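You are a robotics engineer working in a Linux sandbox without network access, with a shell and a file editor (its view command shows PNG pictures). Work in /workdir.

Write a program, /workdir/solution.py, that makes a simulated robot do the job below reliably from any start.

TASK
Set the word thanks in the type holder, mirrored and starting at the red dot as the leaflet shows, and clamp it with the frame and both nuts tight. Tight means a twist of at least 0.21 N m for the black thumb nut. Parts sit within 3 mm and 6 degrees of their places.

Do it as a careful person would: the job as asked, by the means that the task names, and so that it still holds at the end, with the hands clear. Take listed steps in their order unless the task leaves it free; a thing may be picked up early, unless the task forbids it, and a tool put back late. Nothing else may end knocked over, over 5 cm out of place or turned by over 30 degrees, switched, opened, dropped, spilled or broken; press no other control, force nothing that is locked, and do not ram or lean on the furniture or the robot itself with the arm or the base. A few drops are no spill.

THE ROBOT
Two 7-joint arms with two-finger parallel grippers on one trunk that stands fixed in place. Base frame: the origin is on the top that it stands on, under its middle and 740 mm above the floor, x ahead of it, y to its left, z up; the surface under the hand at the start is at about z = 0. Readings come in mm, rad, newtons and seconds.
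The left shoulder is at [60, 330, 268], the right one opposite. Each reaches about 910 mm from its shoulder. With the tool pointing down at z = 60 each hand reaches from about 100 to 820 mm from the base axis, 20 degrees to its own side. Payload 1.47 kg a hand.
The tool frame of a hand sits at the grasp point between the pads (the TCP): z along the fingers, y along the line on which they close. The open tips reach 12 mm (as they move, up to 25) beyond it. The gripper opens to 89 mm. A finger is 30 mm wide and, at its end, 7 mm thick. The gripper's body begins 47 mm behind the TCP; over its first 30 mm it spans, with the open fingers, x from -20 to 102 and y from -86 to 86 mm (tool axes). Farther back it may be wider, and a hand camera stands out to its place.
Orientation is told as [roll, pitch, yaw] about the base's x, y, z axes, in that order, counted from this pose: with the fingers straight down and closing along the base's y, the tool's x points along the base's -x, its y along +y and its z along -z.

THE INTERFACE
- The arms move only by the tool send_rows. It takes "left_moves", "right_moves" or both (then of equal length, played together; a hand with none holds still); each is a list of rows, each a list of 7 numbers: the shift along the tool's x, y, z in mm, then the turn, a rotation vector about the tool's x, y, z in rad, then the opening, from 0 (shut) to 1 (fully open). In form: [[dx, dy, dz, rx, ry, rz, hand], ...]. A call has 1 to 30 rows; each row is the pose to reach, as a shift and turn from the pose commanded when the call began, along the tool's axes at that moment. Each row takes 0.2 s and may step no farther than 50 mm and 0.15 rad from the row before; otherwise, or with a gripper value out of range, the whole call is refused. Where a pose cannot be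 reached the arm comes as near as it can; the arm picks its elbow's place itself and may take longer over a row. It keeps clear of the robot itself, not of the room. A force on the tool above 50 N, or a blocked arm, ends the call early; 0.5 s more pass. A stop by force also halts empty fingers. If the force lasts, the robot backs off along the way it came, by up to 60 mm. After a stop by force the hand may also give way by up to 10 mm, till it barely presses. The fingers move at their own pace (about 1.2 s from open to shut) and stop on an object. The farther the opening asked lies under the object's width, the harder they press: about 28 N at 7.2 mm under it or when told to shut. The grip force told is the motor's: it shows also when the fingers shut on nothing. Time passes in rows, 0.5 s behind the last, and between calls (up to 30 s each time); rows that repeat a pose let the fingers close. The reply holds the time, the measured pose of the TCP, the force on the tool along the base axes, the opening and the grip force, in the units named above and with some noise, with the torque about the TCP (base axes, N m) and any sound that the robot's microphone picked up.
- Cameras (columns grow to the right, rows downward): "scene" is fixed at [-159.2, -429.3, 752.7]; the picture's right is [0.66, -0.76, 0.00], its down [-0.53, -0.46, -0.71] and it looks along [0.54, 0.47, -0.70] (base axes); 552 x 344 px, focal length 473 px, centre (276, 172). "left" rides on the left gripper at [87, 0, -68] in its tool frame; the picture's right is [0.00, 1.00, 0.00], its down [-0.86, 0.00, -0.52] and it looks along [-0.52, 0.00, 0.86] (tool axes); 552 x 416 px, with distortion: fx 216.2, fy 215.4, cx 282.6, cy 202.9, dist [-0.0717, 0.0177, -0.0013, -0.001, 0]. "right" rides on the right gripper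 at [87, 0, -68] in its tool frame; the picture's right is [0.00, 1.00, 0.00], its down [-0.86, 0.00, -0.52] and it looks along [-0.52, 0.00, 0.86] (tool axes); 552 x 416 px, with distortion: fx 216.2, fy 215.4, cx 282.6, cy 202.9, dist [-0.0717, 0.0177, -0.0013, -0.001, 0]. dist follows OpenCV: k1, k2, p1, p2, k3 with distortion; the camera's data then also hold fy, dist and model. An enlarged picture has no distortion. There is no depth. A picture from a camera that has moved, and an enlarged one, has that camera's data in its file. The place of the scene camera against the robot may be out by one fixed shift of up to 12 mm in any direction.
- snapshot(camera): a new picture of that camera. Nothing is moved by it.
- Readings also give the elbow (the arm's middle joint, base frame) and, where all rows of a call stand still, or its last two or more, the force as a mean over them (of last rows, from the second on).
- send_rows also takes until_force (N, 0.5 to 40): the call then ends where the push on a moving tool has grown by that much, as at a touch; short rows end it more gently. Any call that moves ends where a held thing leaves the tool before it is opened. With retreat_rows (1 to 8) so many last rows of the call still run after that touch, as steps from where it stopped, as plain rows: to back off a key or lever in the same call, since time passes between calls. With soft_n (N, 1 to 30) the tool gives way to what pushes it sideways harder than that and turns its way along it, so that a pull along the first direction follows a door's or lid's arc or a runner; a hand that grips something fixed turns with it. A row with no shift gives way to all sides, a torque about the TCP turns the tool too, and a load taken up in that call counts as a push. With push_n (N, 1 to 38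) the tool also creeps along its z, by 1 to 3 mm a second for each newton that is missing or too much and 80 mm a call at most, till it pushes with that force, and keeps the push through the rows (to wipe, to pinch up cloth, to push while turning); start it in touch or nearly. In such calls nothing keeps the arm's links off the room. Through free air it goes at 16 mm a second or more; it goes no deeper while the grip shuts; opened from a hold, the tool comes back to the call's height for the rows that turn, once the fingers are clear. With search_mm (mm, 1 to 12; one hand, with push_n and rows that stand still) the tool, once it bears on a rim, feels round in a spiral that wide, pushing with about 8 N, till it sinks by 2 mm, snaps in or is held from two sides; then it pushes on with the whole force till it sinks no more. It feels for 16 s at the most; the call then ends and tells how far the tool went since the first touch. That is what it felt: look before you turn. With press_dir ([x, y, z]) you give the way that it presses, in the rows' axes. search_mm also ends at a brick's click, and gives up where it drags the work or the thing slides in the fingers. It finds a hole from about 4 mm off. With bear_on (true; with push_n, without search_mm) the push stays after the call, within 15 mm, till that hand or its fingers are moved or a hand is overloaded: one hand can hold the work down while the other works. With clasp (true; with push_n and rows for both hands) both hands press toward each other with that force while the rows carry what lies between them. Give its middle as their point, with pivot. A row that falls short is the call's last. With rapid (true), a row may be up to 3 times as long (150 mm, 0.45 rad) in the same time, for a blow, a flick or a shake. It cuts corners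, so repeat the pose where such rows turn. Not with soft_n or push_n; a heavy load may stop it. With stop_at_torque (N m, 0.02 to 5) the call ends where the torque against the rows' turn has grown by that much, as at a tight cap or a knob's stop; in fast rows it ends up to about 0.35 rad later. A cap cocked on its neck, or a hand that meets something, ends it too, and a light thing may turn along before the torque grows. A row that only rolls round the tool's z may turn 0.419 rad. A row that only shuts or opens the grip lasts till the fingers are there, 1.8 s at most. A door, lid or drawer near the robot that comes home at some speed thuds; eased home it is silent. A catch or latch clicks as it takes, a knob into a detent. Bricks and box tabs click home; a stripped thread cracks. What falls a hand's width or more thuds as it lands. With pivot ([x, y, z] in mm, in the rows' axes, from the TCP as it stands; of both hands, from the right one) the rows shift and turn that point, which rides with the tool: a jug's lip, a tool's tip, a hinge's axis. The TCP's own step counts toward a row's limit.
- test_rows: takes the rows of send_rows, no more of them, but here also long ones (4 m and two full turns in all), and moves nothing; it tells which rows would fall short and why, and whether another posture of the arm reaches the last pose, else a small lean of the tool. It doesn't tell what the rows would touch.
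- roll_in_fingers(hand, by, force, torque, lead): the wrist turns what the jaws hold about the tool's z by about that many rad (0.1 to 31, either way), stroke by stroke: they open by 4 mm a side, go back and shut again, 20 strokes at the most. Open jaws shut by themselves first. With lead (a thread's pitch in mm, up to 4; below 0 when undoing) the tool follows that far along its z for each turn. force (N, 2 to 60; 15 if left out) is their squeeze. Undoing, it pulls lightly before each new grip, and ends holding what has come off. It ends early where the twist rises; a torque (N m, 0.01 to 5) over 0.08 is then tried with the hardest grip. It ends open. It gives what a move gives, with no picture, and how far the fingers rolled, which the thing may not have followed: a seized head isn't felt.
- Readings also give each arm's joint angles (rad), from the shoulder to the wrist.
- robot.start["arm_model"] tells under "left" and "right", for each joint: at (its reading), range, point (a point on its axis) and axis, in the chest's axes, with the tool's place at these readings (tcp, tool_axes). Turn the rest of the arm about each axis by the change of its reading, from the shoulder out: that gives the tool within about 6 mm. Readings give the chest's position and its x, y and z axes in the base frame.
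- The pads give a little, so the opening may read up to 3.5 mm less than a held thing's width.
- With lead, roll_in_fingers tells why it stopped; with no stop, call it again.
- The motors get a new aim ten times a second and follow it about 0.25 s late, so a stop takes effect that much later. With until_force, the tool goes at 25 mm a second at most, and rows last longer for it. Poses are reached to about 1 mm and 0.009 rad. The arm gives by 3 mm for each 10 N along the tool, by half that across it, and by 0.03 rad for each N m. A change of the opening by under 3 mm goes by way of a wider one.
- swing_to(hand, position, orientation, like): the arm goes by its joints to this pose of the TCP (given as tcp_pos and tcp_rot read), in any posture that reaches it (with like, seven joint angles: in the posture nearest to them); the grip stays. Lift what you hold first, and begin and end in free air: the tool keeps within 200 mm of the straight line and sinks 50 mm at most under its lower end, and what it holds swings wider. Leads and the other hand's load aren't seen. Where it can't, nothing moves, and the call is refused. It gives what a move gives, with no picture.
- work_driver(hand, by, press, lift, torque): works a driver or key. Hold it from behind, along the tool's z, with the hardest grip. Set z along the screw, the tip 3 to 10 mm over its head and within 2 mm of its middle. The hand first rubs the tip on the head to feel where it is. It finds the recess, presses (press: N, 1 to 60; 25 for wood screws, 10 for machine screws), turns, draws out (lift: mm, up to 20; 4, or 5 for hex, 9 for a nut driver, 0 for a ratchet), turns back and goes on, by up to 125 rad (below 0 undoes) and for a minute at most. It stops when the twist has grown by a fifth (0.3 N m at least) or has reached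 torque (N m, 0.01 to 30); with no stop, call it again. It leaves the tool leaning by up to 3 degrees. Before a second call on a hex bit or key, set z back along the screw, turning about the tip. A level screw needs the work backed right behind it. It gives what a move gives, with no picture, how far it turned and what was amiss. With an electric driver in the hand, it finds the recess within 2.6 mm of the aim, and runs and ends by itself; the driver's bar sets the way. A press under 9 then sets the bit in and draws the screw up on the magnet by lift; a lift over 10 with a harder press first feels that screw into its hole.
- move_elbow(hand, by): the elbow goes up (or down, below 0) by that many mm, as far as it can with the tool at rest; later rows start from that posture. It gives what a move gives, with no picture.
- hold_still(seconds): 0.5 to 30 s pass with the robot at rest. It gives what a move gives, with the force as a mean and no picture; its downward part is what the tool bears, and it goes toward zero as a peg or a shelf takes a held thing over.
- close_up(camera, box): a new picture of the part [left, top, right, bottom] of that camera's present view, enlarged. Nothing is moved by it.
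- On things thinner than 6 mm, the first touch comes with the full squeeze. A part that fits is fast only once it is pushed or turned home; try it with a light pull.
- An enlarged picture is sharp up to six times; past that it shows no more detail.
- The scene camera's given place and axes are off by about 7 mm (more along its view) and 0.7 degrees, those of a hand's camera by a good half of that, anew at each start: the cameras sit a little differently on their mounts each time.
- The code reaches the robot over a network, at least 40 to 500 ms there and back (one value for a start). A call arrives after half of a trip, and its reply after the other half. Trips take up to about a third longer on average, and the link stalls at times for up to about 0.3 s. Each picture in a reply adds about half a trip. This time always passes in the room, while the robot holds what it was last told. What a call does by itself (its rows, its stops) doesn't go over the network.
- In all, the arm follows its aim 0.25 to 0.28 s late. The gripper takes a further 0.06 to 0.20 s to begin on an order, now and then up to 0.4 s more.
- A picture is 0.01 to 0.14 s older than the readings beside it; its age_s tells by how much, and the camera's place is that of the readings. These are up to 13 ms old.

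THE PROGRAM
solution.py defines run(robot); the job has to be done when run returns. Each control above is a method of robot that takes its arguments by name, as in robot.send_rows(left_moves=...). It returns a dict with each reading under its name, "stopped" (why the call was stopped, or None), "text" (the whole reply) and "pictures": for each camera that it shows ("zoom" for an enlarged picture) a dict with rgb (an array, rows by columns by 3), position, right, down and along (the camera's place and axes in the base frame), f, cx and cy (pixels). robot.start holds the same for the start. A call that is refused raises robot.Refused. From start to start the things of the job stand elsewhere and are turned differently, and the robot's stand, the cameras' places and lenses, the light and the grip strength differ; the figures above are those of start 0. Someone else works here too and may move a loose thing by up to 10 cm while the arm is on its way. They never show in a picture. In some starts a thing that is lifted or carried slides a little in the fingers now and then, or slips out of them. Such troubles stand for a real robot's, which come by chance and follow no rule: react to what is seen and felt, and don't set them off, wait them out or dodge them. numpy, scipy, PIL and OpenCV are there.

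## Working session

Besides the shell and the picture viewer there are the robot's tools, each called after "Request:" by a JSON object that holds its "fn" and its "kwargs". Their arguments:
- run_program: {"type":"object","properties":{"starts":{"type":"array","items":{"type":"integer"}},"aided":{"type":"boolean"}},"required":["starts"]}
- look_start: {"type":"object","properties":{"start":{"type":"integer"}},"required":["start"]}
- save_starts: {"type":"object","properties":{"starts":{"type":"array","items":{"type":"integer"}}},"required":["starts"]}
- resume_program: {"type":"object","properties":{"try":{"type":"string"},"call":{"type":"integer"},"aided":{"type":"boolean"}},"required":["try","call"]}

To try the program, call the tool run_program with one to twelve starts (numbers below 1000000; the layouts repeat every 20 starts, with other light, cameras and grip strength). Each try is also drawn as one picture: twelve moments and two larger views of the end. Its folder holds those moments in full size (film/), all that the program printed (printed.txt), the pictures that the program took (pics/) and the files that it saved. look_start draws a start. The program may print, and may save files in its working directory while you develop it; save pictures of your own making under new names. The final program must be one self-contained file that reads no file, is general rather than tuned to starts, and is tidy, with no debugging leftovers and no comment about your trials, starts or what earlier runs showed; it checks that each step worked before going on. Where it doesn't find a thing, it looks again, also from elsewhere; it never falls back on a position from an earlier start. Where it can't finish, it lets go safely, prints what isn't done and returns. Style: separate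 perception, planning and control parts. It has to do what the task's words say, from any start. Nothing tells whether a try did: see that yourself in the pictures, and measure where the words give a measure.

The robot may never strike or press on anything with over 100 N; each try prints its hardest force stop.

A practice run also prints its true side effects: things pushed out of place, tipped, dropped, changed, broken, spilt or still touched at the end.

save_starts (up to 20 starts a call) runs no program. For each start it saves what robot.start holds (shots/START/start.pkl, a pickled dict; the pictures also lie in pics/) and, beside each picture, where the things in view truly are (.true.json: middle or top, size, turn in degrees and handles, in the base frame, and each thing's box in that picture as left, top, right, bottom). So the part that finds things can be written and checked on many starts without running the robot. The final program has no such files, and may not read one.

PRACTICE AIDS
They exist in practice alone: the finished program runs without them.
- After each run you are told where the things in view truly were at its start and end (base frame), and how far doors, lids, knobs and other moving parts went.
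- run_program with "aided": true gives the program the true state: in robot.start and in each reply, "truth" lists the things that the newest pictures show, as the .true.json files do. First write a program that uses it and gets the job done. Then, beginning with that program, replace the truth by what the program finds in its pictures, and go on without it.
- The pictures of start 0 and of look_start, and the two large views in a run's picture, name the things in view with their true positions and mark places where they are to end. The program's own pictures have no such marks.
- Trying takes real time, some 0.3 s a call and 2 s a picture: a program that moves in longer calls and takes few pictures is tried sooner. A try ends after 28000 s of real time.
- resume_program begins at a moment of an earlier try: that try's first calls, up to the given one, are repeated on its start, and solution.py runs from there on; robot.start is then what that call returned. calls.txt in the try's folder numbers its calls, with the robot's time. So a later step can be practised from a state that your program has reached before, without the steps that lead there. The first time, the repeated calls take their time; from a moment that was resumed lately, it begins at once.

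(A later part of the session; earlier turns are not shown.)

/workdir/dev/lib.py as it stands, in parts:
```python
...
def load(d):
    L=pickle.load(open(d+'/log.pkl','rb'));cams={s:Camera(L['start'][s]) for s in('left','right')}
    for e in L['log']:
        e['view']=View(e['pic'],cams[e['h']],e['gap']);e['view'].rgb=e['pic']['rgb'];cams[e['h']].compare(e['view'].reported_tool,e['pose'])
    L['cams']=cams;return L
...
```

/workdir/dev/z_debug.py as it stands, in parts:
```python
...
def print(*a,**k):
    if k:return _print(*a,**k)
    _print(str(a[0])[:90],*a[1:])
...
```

```bash
cd /workdir; cat src/d_arm.py; ls runs/054_start159 runs/054_start159/pics | head -20; wc -l runs/054_start159/calls.txt; sed -n '1,3p' runs/054_start159/calls.txt | cut -c1-300; cat dev/lib.py; cat dev/sim.py
```

```text
# ======================================================================================
# Planning: the arms
# ======================================================================================

def chain(start, end, radii):
    """Balls (centre and radius) along a line."""
    return np.c_[np.linspace(start, end, len(radii)), radii]


def ball_room(first, second):
    return (length(first[:, None, :3] - second[:, :3]) - first[:, 3:] - second[:, 3]).min()


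class Arm:
    """The kinematics of one arm."""

    HAND_BALLS = np.array([(0, 0, -255, 46), (0, 0, -205, 46), (0, 0, -155, 48), (0, 0, -115, 56), (12, 0, -70, 56),
                           (0, -30, -30, 35), (0, 30, -30, 35), (0, -12, 14, 29), (0, 12, 14, 29), (91, 0, -80, 27)])

    def __init__(self, model, chest):
        self.zero = np.array(model["at"])
        self.points = moved(chest, model["point"])
        self.axes = unit(np.array(model["axis"]) @ chest[:3, :3].T)
        self.tool = chest @ rigid(np.transpose(model["tool_axes"]), model["tcp"])
        self.shoulder = self.points[0]

    def forward(self, joints):
        """The tool's pose, and each joint's place and axis."""
        axes, origin = np.eye(3), np.zeros(3)
        places, directions = np.empty((7, 3)), np.empty((7, 3))
        for i, (point, axis) in enumerate(zip(self.points, self.axes)):
            places[i], directions[i] = axes @ point + origin, axes @ axis
            axes = axes @ spin(axis * (joints[i] - self.zero[i]))
            origin = places[i] - axes @ point
        return rigid(axes, origin) @ self.tool, places, directions

    def first_guess(self, goal):
        reach = moved(goal, (0, 0, -250)) - self.shoulder
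        joints = np.array([np.arctan2(reach[1], reach[0]) * self.axes[0, 2], 0, 0, 2, 0, 1.2, 0])
        pose, _, directions = self.forward(joints)
        joints[6] = np.arctan2(np.cross(pose[:3, 0], goal[:3, 0]) @ directions[6],
                               pose[:3, 0] @ goal[:3, 0])
        return joints

    def solve(self, goal, seed=None):
        """Joint angles that reach a pose, with the elbow up or else from a seed; or None."""
        joints, free = (self.first_guess(goal), [0, 1, 3, 4, 5, 6]) if seed is None else (seed.copy(), [*range(7)])
        for _ in range(40):
            pose, places, directions = self.forward(joints)
            twist = cv2.Rodrigues(goal[:3, :3] @ pose[:3, :3].T)[0].ravel()
            error = np.r_[(goal[:3, 3] - pose[:3, 3]) / 300, twist]
            if length(error) < 0.004:
                if seed is None:
                    joints[[4, 6]] = (joints[[4, 6]] + np.pi) % (2 * np.pi) - np.pi
                return joints
            slopes = np.c_[np.cross(directions, pose[:3, 3] - places) / 300, directions][free]
            step = slopes @ np.linalg.solve(slopes.T @ slopes + 1e-3 * np.eye(6), error)
            joints[free] += step * min(1, 0.35 / abs(step).max())
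        return None

    def sway(self, joints):
        """How far the elbow leans out of the upright plane through the shoulder and the wrist."""
        shoulder, _, _, elbow, _, wrist, _ = self.forward(joints)[1]
        return abs((elbow - shoulder) @ unit(np.cross(wrist - shoulder, UP)))

    def righting(self, tool, joints):
        """Postures, close to each other, that lead from one with a leaning elbow to the upright one."""
        upright = self.solve(tool) if self.sway(joints) > 40 else None
        if upright is None or abs(upright - joints)[3:].max() > 1.5:
            return []
        seeds = np.linspace(joints, upright, int(abs(upright - joints).max() / 0.3) + 2)[1:]
        postures = (self.solve(tool, seed) for seed in seeds)
        return list(itertools.takewhile(lambda posture: posture is not None, postures))

    def balls(self, joints):
        """Balls round the column and shoulder, the upper arm, the forearm and the hand, as wide as
        the room that the robot keeps from itself."""
        tool, (shoulder, _, _, elbow, _, wrist, _), axes = self.forward(joints)
        knuckle = wrist + 1.45 * (moved(tool, (0, 0, -250)) - wrist)
        return (np.r_[chain(shoulder * (1, 1, 0) + (14, 0, 0), shoulder, [60] * 9),
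                      chain(shoulder - 71 * axes[1], shoulder + 71 * axes[1], [72] * 5)],
                chain(shoulder, elbow, [70] * 6),
                np.r_[chain(elbow, wrist, (75, 55, 48, 46, 42, 50)),
                      chain(wrist - 35 * axes[5], wrist + 35 * axes[5], (42, 42))],
                np.r_[np.c_[moved(tool, self.HAND_BALLS[:, :3]), self.HAND_BALLS[:, 3]], [(*knuckle, 43)]])

    def rooms(self, joints, obstacles, other_arm):
        """How far the forearm is from the obstacles, and the arm from its column and the other arm's balls."""
        column, upper, forearm, hand = self.balls(joints)
        return np.array([min((obstacle.distance(forearm[:, :3]) - forearm[:, 3]).min() for obstacle in obstacles),
                         min(ball_room(np.r_[forearm, hand], column),
                             ball_room(np.r_[upper, forearm, hand], np.vstack(other_arm)))])

    @staticmethod
    def strain(joints):
        """0 for an easy posture, rising toward the joints' ends; infinite beyond them."""
        excess = np.array([(joints[3] - 2.7) / 0.4, (0.9 - joints[3]) / 0.4,
                           (abs(joints[4]) - 1.2) / 1.2, (0.45 - joints[5]) / 0.35,
                           (abs(joints[6]) - 2.3) / 0.6]).clip(0)
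        return np.inf if excess.max() > 1 else float(excess @ excess)
runs/054_start159:
calls.txt
film
film.png
pics
printed.txt
solution.py

runs/054_start159/pics:
000_left.json
000_left.png
000_right.json
000_right.png
000_scene.json
000_scene.png
009_zoom.json
009_zoom.png
012_zoom.json
012_zoom.png
016_zoom.json
836 runs/054_start159/calls.txt
1 2.2 s send_rows
2 3.9 s swing_to
3 5.8 s send_rows
import glob,pickle,sys,os
for f in sorted(glob.glob('/workdir/src/*.py')): exec(compile(open(f).read(),f,'exec'))
np.set_printoptions(precision=2,suppress=True,linewidth=170)
def load(d):
    L=pickle.load(open(d+'/log.pkl','rb'));cams={s:Camera(L['start'][s]) for s in('left','right')}
    for e in L['log']:
        e['view']=View(e['pic'],cams[e['h']],e['gap']);e['view'].rgb=e['pic']['rgb'];cams[e['h']].compare(e['view'].reported_tool,e['pose'])
    L['cams']=cams;return L
def draw(view,parts=(),text='',hand=False,sc=1):
    im=np.ascontiguousarray(view.rgb if hasattr(view,'rgb') else view.colours.astype(np.uint8)).copy()
    if sc!=1:im=cv2.resize(im,None,fx=sc,fy=sc,interpolation=cv2.INTER_CUBIC)
    for k,p in enumerate(parts):
        pl,_,w=facing_edges(p,view.eye)
        for (u,v),ww in zip((view.pixels(moved(p.pose,pl))+.5)*sc-.5,w):
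            if abs(u)+abs(v)<1e4:cv2.circle(im,(int(u*16),int(v*16)),14,[(255,0,0),(0,255,0),(0,0,255),(255,0,255)][k%4] if ww>.45 else (0,255,255),-1,cv2.LINE_AA,4)
    if hand:
        for s in hand_shape(round(view.gap)).solids:
            c=moved(view.tool,s.corners)
            if (moved(inverse(view.pose),c)[:,2]>10).all():cv2.polylines(im,[cv2.convexHull(np.int32(view.pixels(c)*sc))],True,(0,255,0))
    cv2.putText(im,text,(4,16),0,0.55,(255,0,0),2);return im
def mont(ims,cols,w=460,out='/workdir/dev/m.png'):
    ims=[cv2.resize(i,(w,int(w*417/552)),interpolation=cv2.INTER_AREA) for i in ims]
    while len(ims)%cols:ims.append(ims[0]*0)
    cv2.imwrite(out,np.vstack([np.hstack(ims[k:k+cols]) for k in range(0,len(ims),cols)])[...,::-1])
DATA=sorted(glob.glob('/workdir/runs/00[89]_*'),key=lambda d:int(d.split('start')[1]))
def loadcal(d):
    L=load(d);f=d+'/mounts.pkl'
    if not os.path.exists(f):
        for s in('left','right'):calibrate([e['view'] for e in L['log'] if e['tag']=='fingers' and e['h']==s])
        pickle.dump({s:c.mount for s,c in L['cams'].items()},open(f,'wb'))
    for s,m in pickle.load(open(f,'rb')).items():L['cams'][s].mount=m
    return L
def smalls(L):
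    for e in L['log']:
        if 'letter' in e['tag'] or 'nut' in e['tag']:
            v=e['view'];t=min([t for t in L['truth'] if t['name']==e['tag']],key=lambda t:length(v.pixels(np.array(t['centre']))-v.size/2))
            if length(v.eye-t['centre'])<330:yield v,t,(NUT if 'nut' in t['name'] else TYPES[t['name'].split()[1].upper()])
def views(d):
    import types
    V=pickle.load(open(d+'/views.pkl','rb'));fs=sorted(glob.glob(d+'/pics/*zoom*.png'),key=lambda f:int(os.path.basename(f).split('_')[0]));o={}
    for v,f in zip(V,fs):
        p=dict(v['pic'],rgb=cv2.imread(f)[...,::-1]);w=View(p,types.SimpleNamespace(mount=v['mount'],offset=v['offset']),v['gap']);w.rgb=p['rgb'];o[v['n']]=w
    return o
def offline(start,board):
    "Job with fake robot, scene from truth-ish board (x,y)"
    import types
    r=types.SimpleNamespace(Refused=KeyError,start=pickle.load(open('/workdir/shots/%d/start.pkl'%start,'rb')));j=Job(r);j.scene.board=Part(BOARD,shift(*board));return j
def put(hand,pose):
    hand.reading=dict(hand.reading);s=hand.side;hand.aim=pose
    hand.reading[s+'_tcp_pos']=pose[:3,3];hand.reading[s+'_tcp_rot']=Rotation.from_matrix((pose@DOWN)[:3,:3]).as_euler('xyz');hand.reading[s+'_joint angles']=hand.arm.solve(pose)
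def restore(run,n,tag=None):
    "Job at a dumped state"
    import types
    D=pickle.load(open('/workdir/runs/'+run+'/states.pkl','rb'));S=[s for s in D['states'] if s['n']==n and (tag is None or tag in s['tag'])][-1]
    SH={s.name:s for s in[*TYPES.values(),NUT,FRAME,HOLDER,BOARD]};P=lambda p:p and Part(SH[p[0]],p[1])
    j=Job(types.SimpleNamespace(start=D['start'],Refused=KeyError));sc=j.scene;sc.board=P(S['board']);sc.holder=P(S['holder']);sc.loose=[P(p) for p in S['loose']]
    for k,p in S['seated']:sc.fill(SEATS[k],P(p).carried(sc.holder.pose))
    for h,d in zip(j.hands,S['hands']):h.aim,h.load,h.opening,h.reading=d['aim'],P(d['load']),d['opening'],d['reading']
    if 'part' in S:S['part']=min(sc.loose,key=lambda p:apart(p.pose,S['part'][1])[0])
    return j,S
SHAPES={s.name:s for s in[*TYPES.values(),NUT,FRAME,HOLDER,BOARD]}
def setview(e):
    import types
    p=dict(e['pic'],rgb=cv2.imread(e['file'])[...,::-1]);w=View(p,types.SimpleNamespace(mount=e['mount'],offset=e['offset']),e['gap']);w.rgb=p['rgb'];return w
def dataset(*who):return [e for e in pickle.load(open('/workdir/dev/set.pkl','rb')) if not who or e['who'] in who]
class lazyviews:
    def __init__(s,run):
        d='/workdir/runs/'+run;V=pickle.load(open(d+'/views.pkl','rb'));fs=sorted(glob.glob(d+'/pics/*zoom*.png'),key=lambda f:int(os.path.basename(f).split('_')[0]))
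        s.E={v['n']:dict(v,file=f) for v,f in zip(V,fs)}
    def __getitem__(s,n):return setview(s.E[n])
    def wide(s):return [n for n,e in s.E.items() if e['pic']['f']<230]
"offline planning run: sim.py [-j seed] [-v] layouts..."
from lib import *
import types,time
LAY=pickle.load(open('/workdir/dev/layouts.pkl','rb'));SH={s.name:s for s in[*TYPES.values(),NUT,FRAME,HOLDER]}
VERB='-v' in sys.argv
def setp(h,pose,joints):
    put(h,pose);h.reading[h.side+'_joint angles']=joints
def _move(h,poses,stride=0):
    j=h.joints;goal=poses[-1]
    W=paced([h.aim,*poses],30)
    for k,p in enumerate(W):
        j=h.arm.solve(p,j)
        if j is None:raise Setback('rows out of reach')
        if k%8==7 or k==len(W)-1:j=([j]+h.arm.righting(p,j))[-1]
    setp(h,goal,j);LOG.append(('move',h.side,goal,j,poses,h.load))
def _swing(h,goal,j):setp(h,goal,j);LOG.append(('swing',h.side,goal,j))
def _gap(h,g):h.opening=g;h.reading=dict(h.reading);h.reading[h.side+'_finger_gap']=g
Hand.follow=_move;Hand.move=lambda h,g,stride=0:_move(h,[g]);Hand.right_elbow=lambda h:0;Hand.swing=_swing;Hand.set_gap=_gap;LOG=[]
def make(s,seed=None):
    j=offline(s,(0,0));sc=j.scene;L=LAY[s];rng=np.random.default_rng(seed)
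    J=lambda a:np.eye(4) if seed is None else shift(*rng.normal(0,a,2))
    sc.board=Part(BOARD,J(2)@L['board'])
    for n,p in L['parts']:
        P=Part(SH[n],J(1)@p)
        if n=='holder':sc.holder=P
        else:
            sc.loose.append(P.carried(shift(z=-min(0,clearance(P,[sc.board])))))
    for h in j.hands:put(h,shift(280,h.sign*170,300)@turn('z',h.sign*90)@DOWN)
    return j
def random_layout(k):
    rng=np.random.default_rng(k);j=make(k%20);sc=j.scene;sc.loose=[]
    while True:
        b=np.array([rng.choice([270,320,370,370]),rng.choice([-110,-10,-10,40,90,-60])]);sc.board=Part(BOARD,shift(*b))
        p=b+(rng.uniform(-165,5),rng.uniform(-50,50))
        H=Part(HOLDER,shift(*p,8)@turn('z',rng.choice([-90,90])+rng.uniform(-50,50)))
        if beyond_board(sc.board,H.middle)>0:H=tipped(H,sc.board)
        F=Part(FRAME,shift(b[0]+85,b[1],18)@turn('z',90))
        if 180<p[0] and min(o.distance(H.cloud).min() for o in(*sc.fixtures,F))>5:break
    sc.holder=H;sc.loose=[F]
    for sh in[*TYPES.values(),NUT,NUT]:
        while True:
            p=np.r_[b+(rng.uniform(-190,68) if rng.random()<.5 else rng.uniform(-100,68),rng.uniform(-378,378)),8]
            att=turn('z',rng.uniform(0,360))@(np.eye(4) if sh is NUT or rng.random()<.93 else [turn('y',90),turn('x',103)][rng.integers(2)])
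            P=ways_to_rest(sh,att,p,sc.board)[0];d=lambda o:o.distance(P.cloud).min()
            if p[0]>95 and clearance(P,[sc.board])>-.1 and min(map(d,sc.things()))>rng.uniform(10,35) and d(sc.stand)>rng.uniform(17,60) and d(sc.fixtures[1])>10:break
        sc.loose.append(P)
    return j
def look(j,k):
    x,y,yaw,pitch=LOOKOUTS[k]
    for hand in sorted(j.hands,key=lambda hand:hand.sign*hand.aim[1,3]):
        j.travel(hand,shift(x,hand.sign*y,300)@turn('z',hand.sign*yaw)@turn('y',pitch)@DOWN);hand.set_gap(FULL_GAP)
def simulate(j,out,resurvey=False):
    sc,pl=j.scene,j.planner
    look(j,0)
    for k,seat in enumerate(SEATS):
        if seat in sc.seated:continue
        for _ in range(9):
            part=j.find(seat);t=time.process_time();m=pl.next_move(part,seat);t=time.process_time()-t;h=m.hand;n=len(LOG)
            if h is None:raise Setback('no hand for '+part.shape.name)
            j.make_room_for(h);h.set_gap(m.grip.width+FINGER_PLAY);tool=part.pose@m.grip.tool
            try:j.travel(h,tool@shift(z=-STAND_OFF))
            except Setback as e:pl.failures.append((h,tool));out.append('noway' if 'free' in str(e) else 'rows');continue
            if not m.grip.width:
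                out.append('drag%s%.1f(t%d %.0fs)'%(h.side[0],m.cost,tilt(tool@DOWN),t));h.move(tool);h.move(m.goal@m.grip.tool@shift(z=-70));sc.forget(part);sc.loose.append(Part(part.shape,m.goal));continue
            h.move(tool);jj=h.joints;h.set_gap(m.grip.width);sc.forget(part);h.load=Part(part.shape,inverse(m.grip.tool));h.move(pl.lift(h))
            tag='%s%s%.1f'%(part.shape.name.split()[-1][0],h.side[0],m.cost)
            if VERB:print(tag,part.middle,'w',m.grip.width,'weak %.2f'%m.grip.weakness,'tilt %.0f'%tilt(tool@DOWN),jj,'cpu %.1f'%t,None if m.goal is None else (m.goal[:3,3],round(tilt(m.goal))))
            if m.goal is None:break
            out.append(tag+'*(w%d t%d>%d %.0fs)'%(m.grip.width,round(tilt(tool@DOWN)),round(tilt(m.goal)),t))
            j.travel(h,shift(z=50)@m.goal@m.grip.tool);h.move(m.goal@m.grip.tool);sc.loose.append(j.release(h))
        else:raise Setback('endless')
        j.measure_load=j.measure_holder=lambda h:True
        tf=j.hover(h,seat,(0,0,45 if k<6 else 33));h.move(tf());h.load=h.load;part=j.release(h);sc.fill(seat,seat.carried(sc.holder.pose))
        sw=sum(l[0]=='swing' for l in LOG[n:]);out.append(tag+('~%d'%sw if sw>3 else ''))
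        if seat.shape is NUT:
            h,start,deg=pl.strokes(seat.carried(sc.holder.pose));j.make_room_for(h);h.set_gap(37);j.travel(h,start@shift(z=-STAND_OFF));out.append('[%s%d]'%(h.side[0],deg))
        if resurvey:look(j,k%len(LOOKOUTS))
    for h in j.hands:j.park(h)
if __name__=='__main__':
    a=[x for x in sys.argv[1:] if x!='-v'];seed=None
    if a[0]=='-j':seed=int(a[1]);a=a[2:]
    for s in map(int,a):
        out=[];t0=time.process_time()
        try:simulate(make(s,seed) if s<20 else random_layout(s),out,seed is not None)
        except Setback as e:out.append('FAIL '+str(e))
        print(s,' '.join(out),'%.0fs'%(time.process_time()-t0),flush=True)
```

View /workdir/runs/054_start159/film.png

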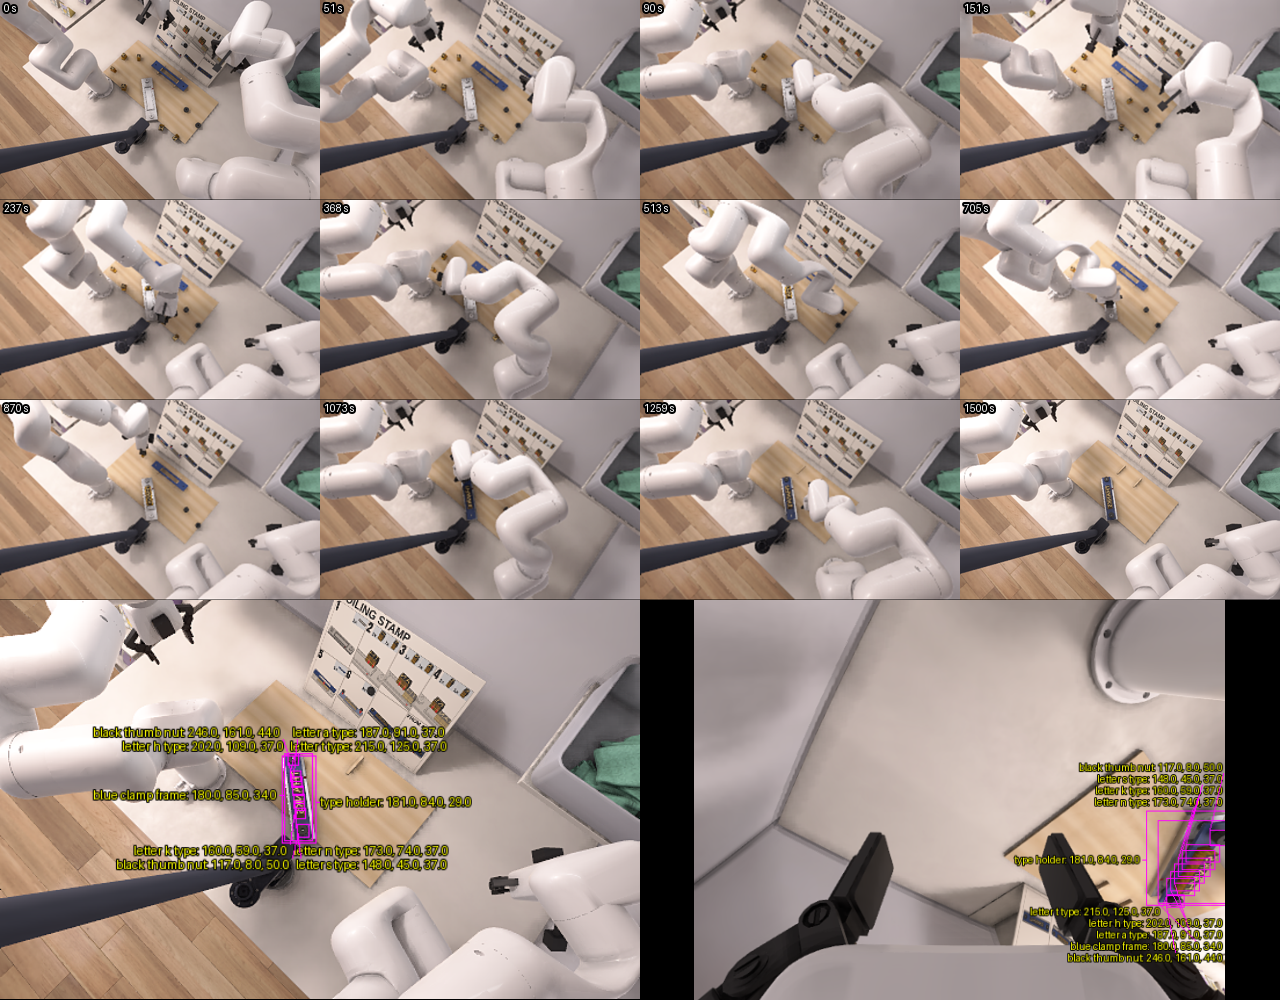

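```bash
cd /workdir; cat src/b_shapes.py | sed -n '150,338p'
```

```text
    for obstacle in obstacles:
        close = points[length(points - obstacle.middle) < obstacle.shape.radius + 30]
        least = obstacle.distance(close).min(initial=least)
    return least


def joined(name, parts):
    """One shape made of several parts."""
    edges = []
    for part in parts:
        places, along, outward, rest = np.split(part.shape.edges, (3, 6, 9), 1)
        edges.append(np.c_[moved(part.pose, places), along @ part.pose[:3, :3].T, outward @ part.pose[:3, :3].T, rest])
    return Shape(name, [solid.placed(part.pose) for part in parts for solid in part.shape.solids], edges)


# A type: x across the letter, y toward the letter's top, z from its foot to its face.
WORD = "THANKS"
TYPE_WIDTH = dict(T=18.0, H=24.0, A=22.5, N=21.0, K=19.5, S=16.5)
TYPE_DEPTH, TYPE_HEIGHT, LETTER_HEIGHT = 22.0, 34.0, 35.2
FOOT_DEPTH, FOOT_HEIGHT = 32.0, 12.0
STROKE_RADIUS = 1.39
S_BOW = [(-4.1, 5.9), (-2.3, 7.3), (0, 7.75), (2.4, 7.25), (4.1, 5.8), (4.7, 3.8), (3.95, 1.8), (2, 0.45)]
STROKES = dict(
    T=[[(-6.5, 7.7), (6.5, 7.7)], [(0, 7.7), (0, -7.7)]],
    H=[[(-8.5, -7.7), (-8.5, 7.7)], [(8.5, -7.7), (8.5, 7.7)], [(-8.5, 0), (8.5, 0)]],
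    A=[[(-7.7, -7.7), (0, 7.7), (7.7, -7.7)], [(-5, -2.4), (5, -2.4)]],
    N=[[(-7, 7.7), (-7, -7.7), (7, 7.7), (7, -7.7)]],
    K=[[(6.25, 7.7), (6.25, -7.7)], [(6.25, -1.4), (-6.25, 7.7)], [(1.9, 1.8), (-6.25, -7.7)]],
    S=[S_BOW + [(-x, -y) for x, y in S_BOW[::-1]]])


def type_shape(letter):
    half = TYPE_WIDTH[letter] / 2
    body, foot = rectangle(half, TYPE_DEPTH / 2), rectangle(half, FOOT_DEPTH / 2)
    strokes = [at_height(np.array(pair), LETTER_HEIGHT)
               for line in STROKES[letter] for pair in zip(line, line[1:])]

    def off_strokes(points):
        return np.min([length((points - a - np.outer(((points - a) @ (b - a) / length(b - a) ** 2)
                                                     .clip(0, 1), b - a))[:, :2]) for a, b in strokes], 0)

    outline = np.vstack([edge(a + side, b + side, 1.2) for a, b in strokes
                         for side in np.outer((-1, 1), np.cross(unit(b - a), UP)) * STROKE_RADIUS])
    face = grid(np.arange(1.2 - half, half - 1, 1.2), np.arange(-9.6, 10, 1.2), [LETTER_HEIGHT])
    dabs = [("cream", face[off_strokes(face) < 0.8], UP),
            ("black", face[off_strokes(face) > 2.4][::2] - (0, 0, 0.6), UP),
            ("brass", grid((-6, -2, 2, 6), np.arange(-14, 15, 4), [0]), -UP)]
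    for side in (-1, 1):
        dabs += [("brass", grid([side * half], (-8, -3, 3, 8), np.arange(3, 32, 4)), (side, 0, 0)),
                 ("brass", grid((-6, -2, 2, 6), [side * TYPE_DEPTH / 2], (16, 21, 26, 31)), (0, side, 0))]
    edges = [outline[off_strokes(outline[:, :3]) > STROKE_RADIUS - 0.1],
             rim(body, TYPE_HEIGHT, 2, 0.5), uprights(body, FOOT_HEIGHT, TYPE_HEIGHT, 2, 0.5),
             rim(foot, FOOT_HEIGHT, 2, 0.5, 0.3), uprights(foot, 0, FOOT_HEIGHT, 2, 0.5),
             rim(foot, 0, 2, 0.5, 0.3, facing=-1)]
    return Shape(f"letter {letter}", [Solid(body, 0, TYPE_HEIGHT), Solid(foot, 0, FOOT_HEIGHT)], edges, dabs,
                 symmetry=2 if letter in "HNS" else 1)


# The holder: x toward the end with the red dot, y toward the letters' tops, z from its underside.
PLATE_TOP, WALL_TOP, BOSS_TOP, STUD_TOP, STUD_X = 12.0, 20.0, 24.0, 43.0, 100.0
RED_DOT = np.array([52.3, -26.0, 12.3])
POCKET_LENGTH = 123.1


def holder_shape():
    edges = [rim(rectangle(119.5, 29.5), PLATE_TOP, 4), rim(rectangle(67.2, 21.2), WALL_TOP, 4),
             rim(rectangle(63.3, 18), WALL_TOP, 2.5),
             rim(rectangle(POCKET_LENGTH / 2, 16.25)[::-1], WALL_TOP - 1.75, 3, crease=0.3)]
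    solids = [Solid(rectangle(120, 30), 0, PLATE_TOP)]
    for side in (-1, 1):
        x = side * STUD_X
        edges += [rim(ring(11.65, 36, x), BOSS_TOP, 3), rim(ring(2, 24, x), STUD_TOP, 3)]
        solids += [Solid(ring(12, 12, x), 0, BOSS_TOP), Solid(ring(3.2, 8, x), 0, STUD_TOP),
                   Solid(rectangle(67.5, 1.6, y=side * 19.9), 0, WALL_TOP),
                   Solid(rectangle(1.95, 21.5, x=side * 65.55), 0, WALL_TOP)]
    return Shape("holder", solids, edges, [("steel", grid(np.arange(-80, 81, 10), (-26, 26), [PLATE_TOP]), UP)])


FRAME_WIDTH, FRAME_HEIGHT = 44.0, 5.0


def frame_shape():
    outer, window = rectangle(118, FRAME_WIDTH / 2), rectangle(62.8, 12)[::-1]
    edges, solids = [], []
    for polygon in (outer, window, ring(3.7, 60, -STUD_X)[::-1], ring(3.7, 60, STUD_X)[::-1]):
        edges += [rim(polygon, FRAME_HEIGHT, (4, 0.6), 0.4, 0.3), rim(polygon, 0, (4, 0.6), 0.4, 0.2, facing=-1)]
    for side in (-1, 1):
        solids += [Solid(rectangle(118, 5, y=side * 17), 0, FRAME_HEIGHT),
                   Solid(rectangle(27.6, 22, x=side * 90.4), 0, FRAME_HEIGHT)]
    ends = np.outer((-1, 1), (64.8, 94.3, 105.7, 116)).ravel()
    dabs = [("blue", grid(np.arange(-110, 111, 20), (-17, 17), [FRAME_HEIGHT]), UP),
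            ("blue", grid(ends, (-1.5, -0.5, 0.5, 1.5), [FRAME_HEIGHT]), UP)]
    dabs += [("blue", grid(np.arange(-115, 116, 2), [side * FRAME_WIDTH / 2], [FRAME_HEIGHT / 2]), (0, 0.42 * side, 0))
             for side in (-1, 1)]
    return Shape("frame", solids, edges, dabs, symmetry=2)


NUT_FLATS, NUT_HEIGHT, COLLAR_RADIUS, COLLAR_HEIGHT = 27.1, 14.0, 10.0, 3.0
THREAD_LENGTH, THREAD_PITCH = 6.0, 1.0  # above its thread a nut slides freely on the stud


def nut_shape():
    outer, collar, bore = ring(NUT_FLATS / 2 / np.cos(np.pi / 12), 12), ring(COLLAR_RADIUS, 24), ring(3.3, 12)[::-1]
    edges = [rim(outer, NUT_HEIGHT, 1.5, 0.8, 0.4), uprights(outer, 4, NUT_HEIGHT - 1, 1.5, crease=0),
             rim(bore, NUT_HEIGHT - 0.3, 2, crease=0.7), rim(outer, COLLAR_HEIGHT, 2, 0.8, 0.4, facing=-1),
             rim(collar, 0, 2.5, crease=0.4, facing=-1)]
    dabs = [("black", at_height(ring(9, 12), z), normal) for z, normal in ((0, -UP), (NUT_HEIGHT, UP))]
    dabs += [("black", np.array([(*corner, 7.0)]), unit(np.r_[corner, 0])) for corner in outer]
    solids = [Solid(outer, COLLAR_HEIGHT, NUT_HEIGHT), Solid(collar, 0, NUT_HEIGHT)]
    return Shape("nut", solids, edges, dabs, symmetry=12)


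BOARD_HALF, BOARD_TOP, RAIL_TOP = np.array([145.0, 300.0]), 8.0, 18.0


def board_shape():
    outline = rectangle(*BOARD_HALF)
    return Shape("board", [Solid(outline, 0, BOARD_TOP)], [rim(outline, BOARD_TOP, 8)])


def surroundings_shape():
    """Round the board: the frame's rails, the leaflet, two walls and the wall shelves."""
    leaflet = Solid(rectangle(60, 310, x=60), -50, 290).placed(shift(x=158) @ turn("y", 18))
    solids = [leaflet, Solid(rectangle(50, 900, x=410), 0, 900), Solid(rectangle(900, 50, y=-670), 0, 900)]
    for side in (-1, 1):
        solids += [Solid(rectangle(37, 6, 85, side * 60), 0, RAIL_TOP),
                   Solid(rectangle(140, 200, 240, side * 525), 310, 520)]
    return Shape("surroundings", solids)


TYPES = {letter: type_shape(letter) for letter in WORD}
HOLDER, FRAME, NUT = holder_shape(), frame_shape(), nut_shape()
BOARD, SURROUNDINGS = board_shape(), surroundings_shape()
COLLAR = Shape("collar", [], [rim(ring(COLLAR_RADIUS, 24), 0, 1.5, facing=-1)])

# Where the parts belong, in the holder's frame.
ROW_LENGTH = sum(TYPE_WIDTH.values())
LETTER_SEATS = [Part(TYPES[letter], shift(ROW_LENGTH / 2 - end + TYPE_WIDTH[letter] / 2, 0, PLATE_TOP))
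                for letter, end in zip(WORD, np.cumsum([TYPE_WIDTH[letter] for letter in WORD]))]
FRAME_SEAT = Part(FRAME, shift(z=BOSS_TOP))
NUT_SEATS = [Part(NUT, shift(side * STUD_X, 0, BOSS_TOP + FRAME_HEIGHT)) for side in (1, -1)]
SEATS = [*LETTER_SEATS, FRAME_SEAT, *NUT_SEATS]

FULL_GAP, FINGER_HALF = 89.0, 16.0
FINGER_GAPS = (0, 22, 44.7, 66.6, 88.8)


def tip_reach(gap):
    """How far the finger tips stand beyond the TCP."""
    return float(np.interp(gap, FINGER_GAPS, (24.02, 24.85, 23.19, 19.12, 11.86)))


def finger_outline(gap):
    """The edges of the fingers that the hand's own camera sees against the background."""
    pad, tip = gap / 2 + np.interp(gap, FINGER_GAPS, (-0.92, 0.24, 0.53, 0.71, 0.81)), tip_reach(gap)
    lines = [((14.93, 2.7, 1.27), (14.93, 6.3, 1.27), 0.4), ((14.93, 6.97, 2.3), (14.93, 6.97, 13), 1),
             ((-11, 0, 0), (11, 0, 0), 1.5), ((-15.99, 0, 6), (-15.99, 0, 35), 1.5)]
    if gap < 30:
        lines += [((6.65, 10, 10.32), (6.65, 13, 10.32), 0.4), ((6.65, 14.09, 11.3), (6.65, 14.09, 25), 1.2)]
    return Shape("fingers", [], [edge(*[(x, side * (pad + out), tip - back) for x, out, back in ends], spacing)
                                 for *ends, spacing in lines for side in (-1, 1)])


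@lru_cache(maxsize=None)
def gripper_shape(gap):
    """The fingers, their links and the gripper's body, in the tool's frame."""
    tip = tip_reach(gap)
    blocks = [(FINGER_HALF, 0, 7.5, 0, 44), (8, 7, 15, 10, 44), (15, 5, 23, 32, 58), (15, 1, 32, 52, 70),
              (15, -5, 42, 62, 100)]
    solids = [Solid(rectangle(half, (far - near) / 2, y=side * (gap + near + far) / 2), tip - top, tip - end)
              for half, near, far, end, top in blocks for side in (-1, 1)]
    solids += [Solid(rectangle(20, 45), -77, -47), Solid(ring(59, 12), -160, -77)]
    return Shape("gripper", solids)


@lru_cache(maxsize=None)
def hand_shape(gap):
    """The gripper with its camera and the wrist."""
    solids = [Solid(rectangle(36, 23, x=78), -105, -72), Solid(rectangle(3, 23, x=103), -72, -55),
              Solid(ring(48, 8), -310, -160)]
    return Shape("hand", gripper_shape(gap).solids + solids)


def stand_shape(shoulders):
    """The trunk and the arms' columns."""
    solids = [Solid(ring(58, 12), 0, 100), Solid(rectangle(45, 22, x=45), 95, 122), Solid(ring(25, 8), 0, 900)]
    for x, y, z in shoulders:
        solids += [Solid(ring(70, 16, x + 10, y), 0, 50), Solid(ring(56, 12, x, y), 0, z + 50)]
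    return Shape("stand", solids)
```

```bash
cd /workdir; sed -n '640,836p' runs/054_start159/calls.txt | awk '{printf "%s:%s:%s ", $1,$2,substr($4,1,5)}'; echo; cat runs/054_start159/printed.txt | head; grep -l . runs/*_start19/log.txt runs/*_start[0-9]*[13579]9/log.txt | head -20
```

```text
640:1092.9:send_ 641:1094.0:send_ 642:1098.6:send_ 643:1100.4:send_ 644:1104.9:send_ 645:1106.6:send_ 646:1111.2:send_ 647:1113.0:send_ 648:1117.5:send_ 649:1118.7:send_ 650:1123.2:send_ 651:1124.5:send_ 652:1129.0:send_ 653:1130.3:send_ 654:1134.8:send_ 655:1136.7:send_ 656:1141.2:send_ 657:1142.3:send_ 658:1146.8:send_ 659:1148.2:send_ 660:1152.8:send_ 661:1153.9:send_ 662:1158.4:send_ 663:1159.8:send_ 664:1164.3:send_ 665:1165.9:send_ 666:1170.5:send_ 667:1172.4:send_ 668:1176.9:send_ 669:1178.2:send_ 670:1182.8:send_ 671:1184.1:send_ 672:1188.6:send_ 673:1189.8:send_ 674:1194.3:send_ 675:1195.6:send_ 676:1200.1:send_ 677:1201.8:send_ 678:1206.3:send_ 679:1208.2:send_ 680:1210.7:send_ 681:1211.8:send_ 682:1214.1:send_ 683:1215.8:send_ 684:1223.6:send_ 685:1224.9:send_ 686:1226.6:send_ 687:1227.8:hold_ 688:1228.0:close 689:1228.6:close 690:1239.1:swing 691:1240.0:send_ 692:1241.3:hold_ 693:1241.5:close 694:1244.3:send_ 695:1245.6:hold_ 696:1246.5:send_ 697:1247.7:hold_ 698:1247.9:close 699:1250.4:send_ 700:1251.6:hold_ 701:1253.0:send_ 702:1254.3:send_ 703:1258.9:send_ 704:1261.2:send_ 705:1262.7:send_ 706:1263.9:hold_ 707:1264.2:close 708:1265.0:close 709:1266.8:send_ 710:1268.0:hold_ 711:1269.9:send_ 712:1277.0:send_ 713:1278.3:send_ 714:1280.0:send_ 715:1281.2:hold_ 716:1281.5:close 717:1284.0:swing 718:1285.2:swing 719:1287.8:swing 720:1289.5:send_ 721:1293.0:swing 722:1294.9:swing 723:1296.6:send_ 724:1297.8:hold_ 725:1298.0:close 726:1299.4:hold_ 727:1299.7:close 728:1300.0:close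 729:1300.5:close 730:1305.4:swing 731:1309.0:swing 732:1310.3:swing 733:1311.6:hold_ 734:1311.8:close 735:1313.2:hold_ 736:1313.4:close 737:1313.7:close 738:1314.2:close 739:1319.5:swing 740:1322.7:swing 741:1323.9:hold_ 742:1324.2:close 743:1325.5:hold_ 744:1325.7:close 745:1326.0:close 746:1326.5:close 747:1331.6:swing 748:1334.7:swing 749:1336.0:hold_ 750:1336.2:close 751:1337.5:hold_ 752:1337.7:close 753:1338.0:close 754:1338.5:close 755:1348.6:swing 756:1358.4:swing 757:1359.7:swing 758:1360.9:hold_ 759:1361.1:close 760:1362.5:hold_ 761:1362.7:close 762:1363.0:close 763:1363.6:close 764:1368.5:swing 765:1371.3:swing 766:1372.6:swing 767:1373.8:hold_ 768:1374.0:close 769:1375.4:hold_ 770:1375.6:close 771:1375.9:close 772:1376.5:close 773:1381.7:swing 774:1384.9:swing 775:1386.1:hold_ 776:1386.4:close 777:1387.7:hold_ 778:1388.0:close 779:1388.3:close 780:1388.8:close 781:1394.1:swing 782:1397.3:swing 783:1398.5:hold_ 784:1398.7:close 785:1400.0:hold_ 786:1400.3:close 787:1400.6:close 788:1401.2:close 789:1411.3:swing 790:1421.0:swing 791:1422.2:swing 792:1423.4:hold_ 793:1423.7:close 794:1425.0:hold_ 795:1425.2:close 796:1425.6:close 797:1426.1:close 798:1430.9:swing 799:1433.7:swing 800:1435.7:swing 801:1436.9:hold_ 802:1437.1:close 803:1438.4:hold_ 804:1438.7:close 805:1439.0:close 806:1439.5:close 807:1444.9:swing 808:1448.1:swing 809:1449.4:hold_ 810:1449.6:close 811:1450.9:hold_ 812:1451.1:close 813:1451.5:close 814:1452.0:close 815:1457.2:swing 816:1460.4:swing 817:1461.6:hold_ 818:1461.8:close 819:1463.1:hold_ 820:1463.3:close 821:1463.7:close 822:1464.2:close 823:1474.6:swing 824:1484.4:swing 825:1485.6:swing 826:1486.8:hold_ 827:1487.0:close 828:1488.4:hold_ 829:1488.6:close 830:1488.9:close 831:1489.5:close 832:1493.6:swing 833:1495.4:swing 834:1497.5:swing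 835:1499.1:swing 836:1500.3:swing 
Setback: the holder is no longer where it was.
Setback: no free way for the right hand.
Setback: no hand has room to turn the nut.
Setback: no hand has room to turn the nut.
Setback: no hand has room to turn the nut.
Setback: no hand has room to turn the nut.
Setback: no hand has room to turn the nut.
Setback: no hand has room to turn the nut.
Setback: no hand has room to turn the nut.
Setback: no hand has room to turn the nut.
runs/020_start19/log.txt
runs/053_start19/log.txt
runs/039_start119/log.txt
runs/046_start139/log.txt
```

Request:
{"fn": "save_starts", "kwargs": {"starts": [159]}}

```text
shots/159: start.pkl, pics/000_scene.true.json, pics/000_right.true.json, pics/000_left.true.json
```

```bash
cd /workdir; for r in 039_start119 046_start139; do grep -E "screw<stroke" runs/$r/log.txt | awk '{print $1,$2,$4,$5,$6,$7,$8}' | sed -n '1p;$p'; grep -cE "screw<stroke" runs/$r/log.txt; done; python3 - <<'E'
import json
for c in('scene','left','right'):
    print(json.load(open(f'/workdir/shots/159/pics/000_{c}.true.json')).__repr__()[:700])
E
grep -n "stand" src/c_see.py; sed -n '/^class Scene/,$p' src/c_see.py
```

```text
654 1206 r [246.9 160.5 68. ]
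1124 2090 l [118.5 9.6 68.2] F
104
600 983 r [247.5 160.4 67.8] F
1044 1755 l [118. 9.6 68.9] F
100
{'time_s': 0.0, 'things': [{'name': 'type holder', 'centre': [182.0, 84.0, 30.0], 'size': [240.0, 60.0, 43.0], 'yaw': 50.0, 'tilt': 0, 'foot_top_z': [8.0, 51.0], 'box': [244, 134, 272, 209]}, {'name': 'letter t type', 'centre': [324.0, 294.0, 25.0], 'size': [18.0, 32.0, 34.0], 'yaw': 125.0, 'tilt': 0, 'foot_top_z': [8.0, 42.0], 'box': [236, 93, 244, 106]}, {'name': 'letter h type', 'centre': [106.0, -69.0, 21.0], 'size': [24.0, 32.0, 34.0], 'yaw': 117.0, 'tilt': 17, 'foot_top_z': [0.0, 42.0], 'box': [273, 214, 284, 226]}, {'name': 'letter a type', 'centre': [137.0, 229.0, 25.0], 'size': [22.0, 32.0, 34.0], 'yaw': -58.0, 'tilt': 0, 'foot_top_z': [8.0, 42.0], 'box': [208, 144, 219, 157]}, {'na
{'time_s': 0.0, 'things': [{'name': 'type holder', 'centre': [182.0, 84.0, 30.0], 'size': [240.0, 60.0, 43.0], 'yaw': 50.0, 'tilt': 0, 'foot_top_z': [8.0, 51.0], 'box': [174, -16, 263, 43]}, {'name': 'letter t type', 'centre': [324.0, 294.0, 25.0], 'size': [18.0, 32.0, 34.0], 'yaw': 125.0, 'tilt': 0, 'foot_top_z': [8.0, 42.0], 'box': [323, 62, 348, 90]}, {'name': 'letter h type', 'centre': [106.0, -69.0, 21.0], 'size': [24.0, 32.0, 34.0], 'yaw': 117.0, 'tilt': 17, 'foot_top_z': [0.0, 42.0]}, {'name': 'letter a type', 'centre': [137.0, 229.0, 25.0], 'size': [22.0, 32.0, 34.0], 'yaw': -58.0, 'tilt': 0, 'foot_top_z': [8.0, 42.0]}, {'name': 'letter n type', 'centre': [116.0, -154.0, 23.0], 'size
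{'time_s': 0.0, 'things': [{'name': 'type holder', 'centre': [182.0, 84.0, 30.0], 'size': [240.0, 60.0, 43.0], 'yaw': 50.0, 'tilt': 0, 'foot_top_z': [8.0, 51.0], 'box': [489, -15, 527, 8]}, {'name': 'letter t type', 'centre': [324.0, 294.0, 25.0], 'size': [18.0, 32.0, 34.0], 'yaw': 125.0, 'tilt': 0, 'foot_top_z': [8.0, 42.0]}, {'name': 'letter h type', 'centre': [106.0, -69.0, 21.0], 'size': [24.0, 32.0, 34.0], 'yaw': 117.0, 'tilt': 17, 'foot_top_z': [0.0, 42.0]}, {'name': 'letter a type', 'centre': [137.0, 229.0, 25.0], 'size': [22.0, 32.0, 34.0], 'yaw': -58.0, 'tilt': 0, 'foot_top_z': [8.0, 42.0]}, {'name': 'letter n type', 'centre': [116.0, -154.0, 23.0], 'size': [21.0, 32.0, 34.0], 'yaw'
315:    """Places where a wide view shows a spot that stands out from the surface round it."""
364:    """A part that stands level with the board's top, tipped over its edge down to the table."""
502:        self.stand = Part(stand_shape(shoulders), np.eye(4))
511:        return [self.stand] + ([Part(SURROUNDINGS, self.board.pose)] if self.board else [])
class Scene:
    """What is known of the things on the table."""

    def __init__(self, shoulders):
        self.stand = Part(stand_shape(shoulders), np.eye(4))
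        self.board = None
        self.holder = None  # with all that has been set in it
        self.seated = {}  # for each filled seat, the part in the holder's frame
        self.loose = []
        self.last_views = {}  # for each shape, the view in which it was last recognised

    @property
    def fixtures(self):
        return [self.stand] + ([Part(SURROUNDINGS, self.board.pose)] if self.board else [])

    def things(self, but=None):
        return [part for part in (self.holder, *self.loose) if part not in (None, but)]

    def forget(self, part):
        self.loose = [other for other in self.loose if other is not part]

    def replace(self, part, new):
        self.forget(part)
        self.loose.append(new)
        return new

    def assembly(self, but=None):
        """The holder with what has been set in its seats."""
        parts = [part for seat, part in self.seated.items() if seat is not but]
        return Part(joined("holder", [Part(HOLDER, np.eye(4)), *parts]), self.holder.pose)

    def fill(self, seat, part):
        self.seated[seat] = part.carried(inverse(self.holder.pose))
        self.holder = self.assembly()

    def doubt(self, seat):
        """Takes a seat as empty until it has been looked at again."""
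        del self.seated[seat]
        self.holder = self.assembly()

    def empty_seats(self):
        return [seat for seat in SEATS if seat not in self.seated]

    def count(self, shapes):
        return sum(part.shape in shapes for part in (*self.loose, *self.seated))

    def unaccounted(self):
        """The small shapes that a newly seen thing may have. Only an upright letter is surely read."""
        read = [part.shape for part in (*self.loose, *self.seated) if tilt(part.pose) < UPRIGHT]
        return [NUT] * (self.count([NUT]) < 2) + [shape for shape in TYPES.values() if shape not in read]

    def contents(self):
        """The types and nuts in the holder."""
        return [part.carried(self.holder.pose) for part in self.seated.values() if part.shape is not FRAME]

    def by_open_row(self, part):
        """Whether a part is next to set letters that the frame does not hold yet."""
        return FRAME_SEAT not in self.seated and any(each.distance(part.cloud).min() < 10 for each in self.contents())
```

```bash
cd /workdir; python3 - <<'E'
import cv2,numpy as np
ims=[cv2.imread(f'/workdir/runs/054_start159/pics/{n}_zoom.png') for n in (707,708,716,725,727,734,736,742,744)]
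ims=[cv2.resize(i,(552,416)) for i in ims]
cv2.imwrite('dev/m.png',np.vstack([np.hstack(ims[k:k+3]) for k in(0,3,6)]))
E
```

```text
[ WARN:0@0.011] global loadsave.cpp:275 findDecoder imread_('/workdir/runs/054_start159/pics/707_zoom.png'): can't open/read file: check file path/integrity
[ WARN:0@0.011] global loadsave.cpp:275 findDecoder imread_('/workdir/runs/054_start159/pics/708_zoom.png'): can't open/read file: check file path/integrity
[ WARN:0@0.011] global loadsave.cpp:275 findDecoder imread_('/workdir/runs/054_start159/pics/716_zoom.png'): can't open/read file: check file path/integrity
[ WARN:0@0.011] global loadsave.cpp:275 findDecoder imread_('/workdir/runs/054_start159/pics/725_zoom.png'): can't open/read file: check file path/integrity
[ WARN:0@0.011] global loadsave.cpp:275 findDecoder imread_('/workdir/runs/054_start159/pics/727_zoom.png'): can't open/read file: check file path/integrity
[ WARN:0@0.011] global loadsave.cpp:275 findDecoder imread_('/workdir/runs/054_start159/pics/734_zoom.png'): can't open/read file: check file path/integrity
[ WARN:0@0.011] global loadsave.cpp:275 findDecoder imread_('/workdir/runs/054_start159/pics/736_zoom.png'): can't open/read file: check file path/integrity
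[ WARN:0@0.011] global loadsave.cpp:275 findDecoder imread_('/workdir/runs/054_start159/pics/742_zoom.png'): can't open/read file: check file path/integrity
[ WARN:0@0.011] global loadsave.cpp:275 findDecoder imread_('/workdir/runs/054_start159/pics/744_zoom.png'): can't open/read file: check file path/integrity
Traceback (most recent call last):
  File "<stdin>", line 3, in <module>
cv2.error: OpenCV(4.12.0) /io/opencv/modules/imgproc/src/resize.cpp:4208: error: (-215:Assertion failed) !ssize.empty() in function 'resize'
```

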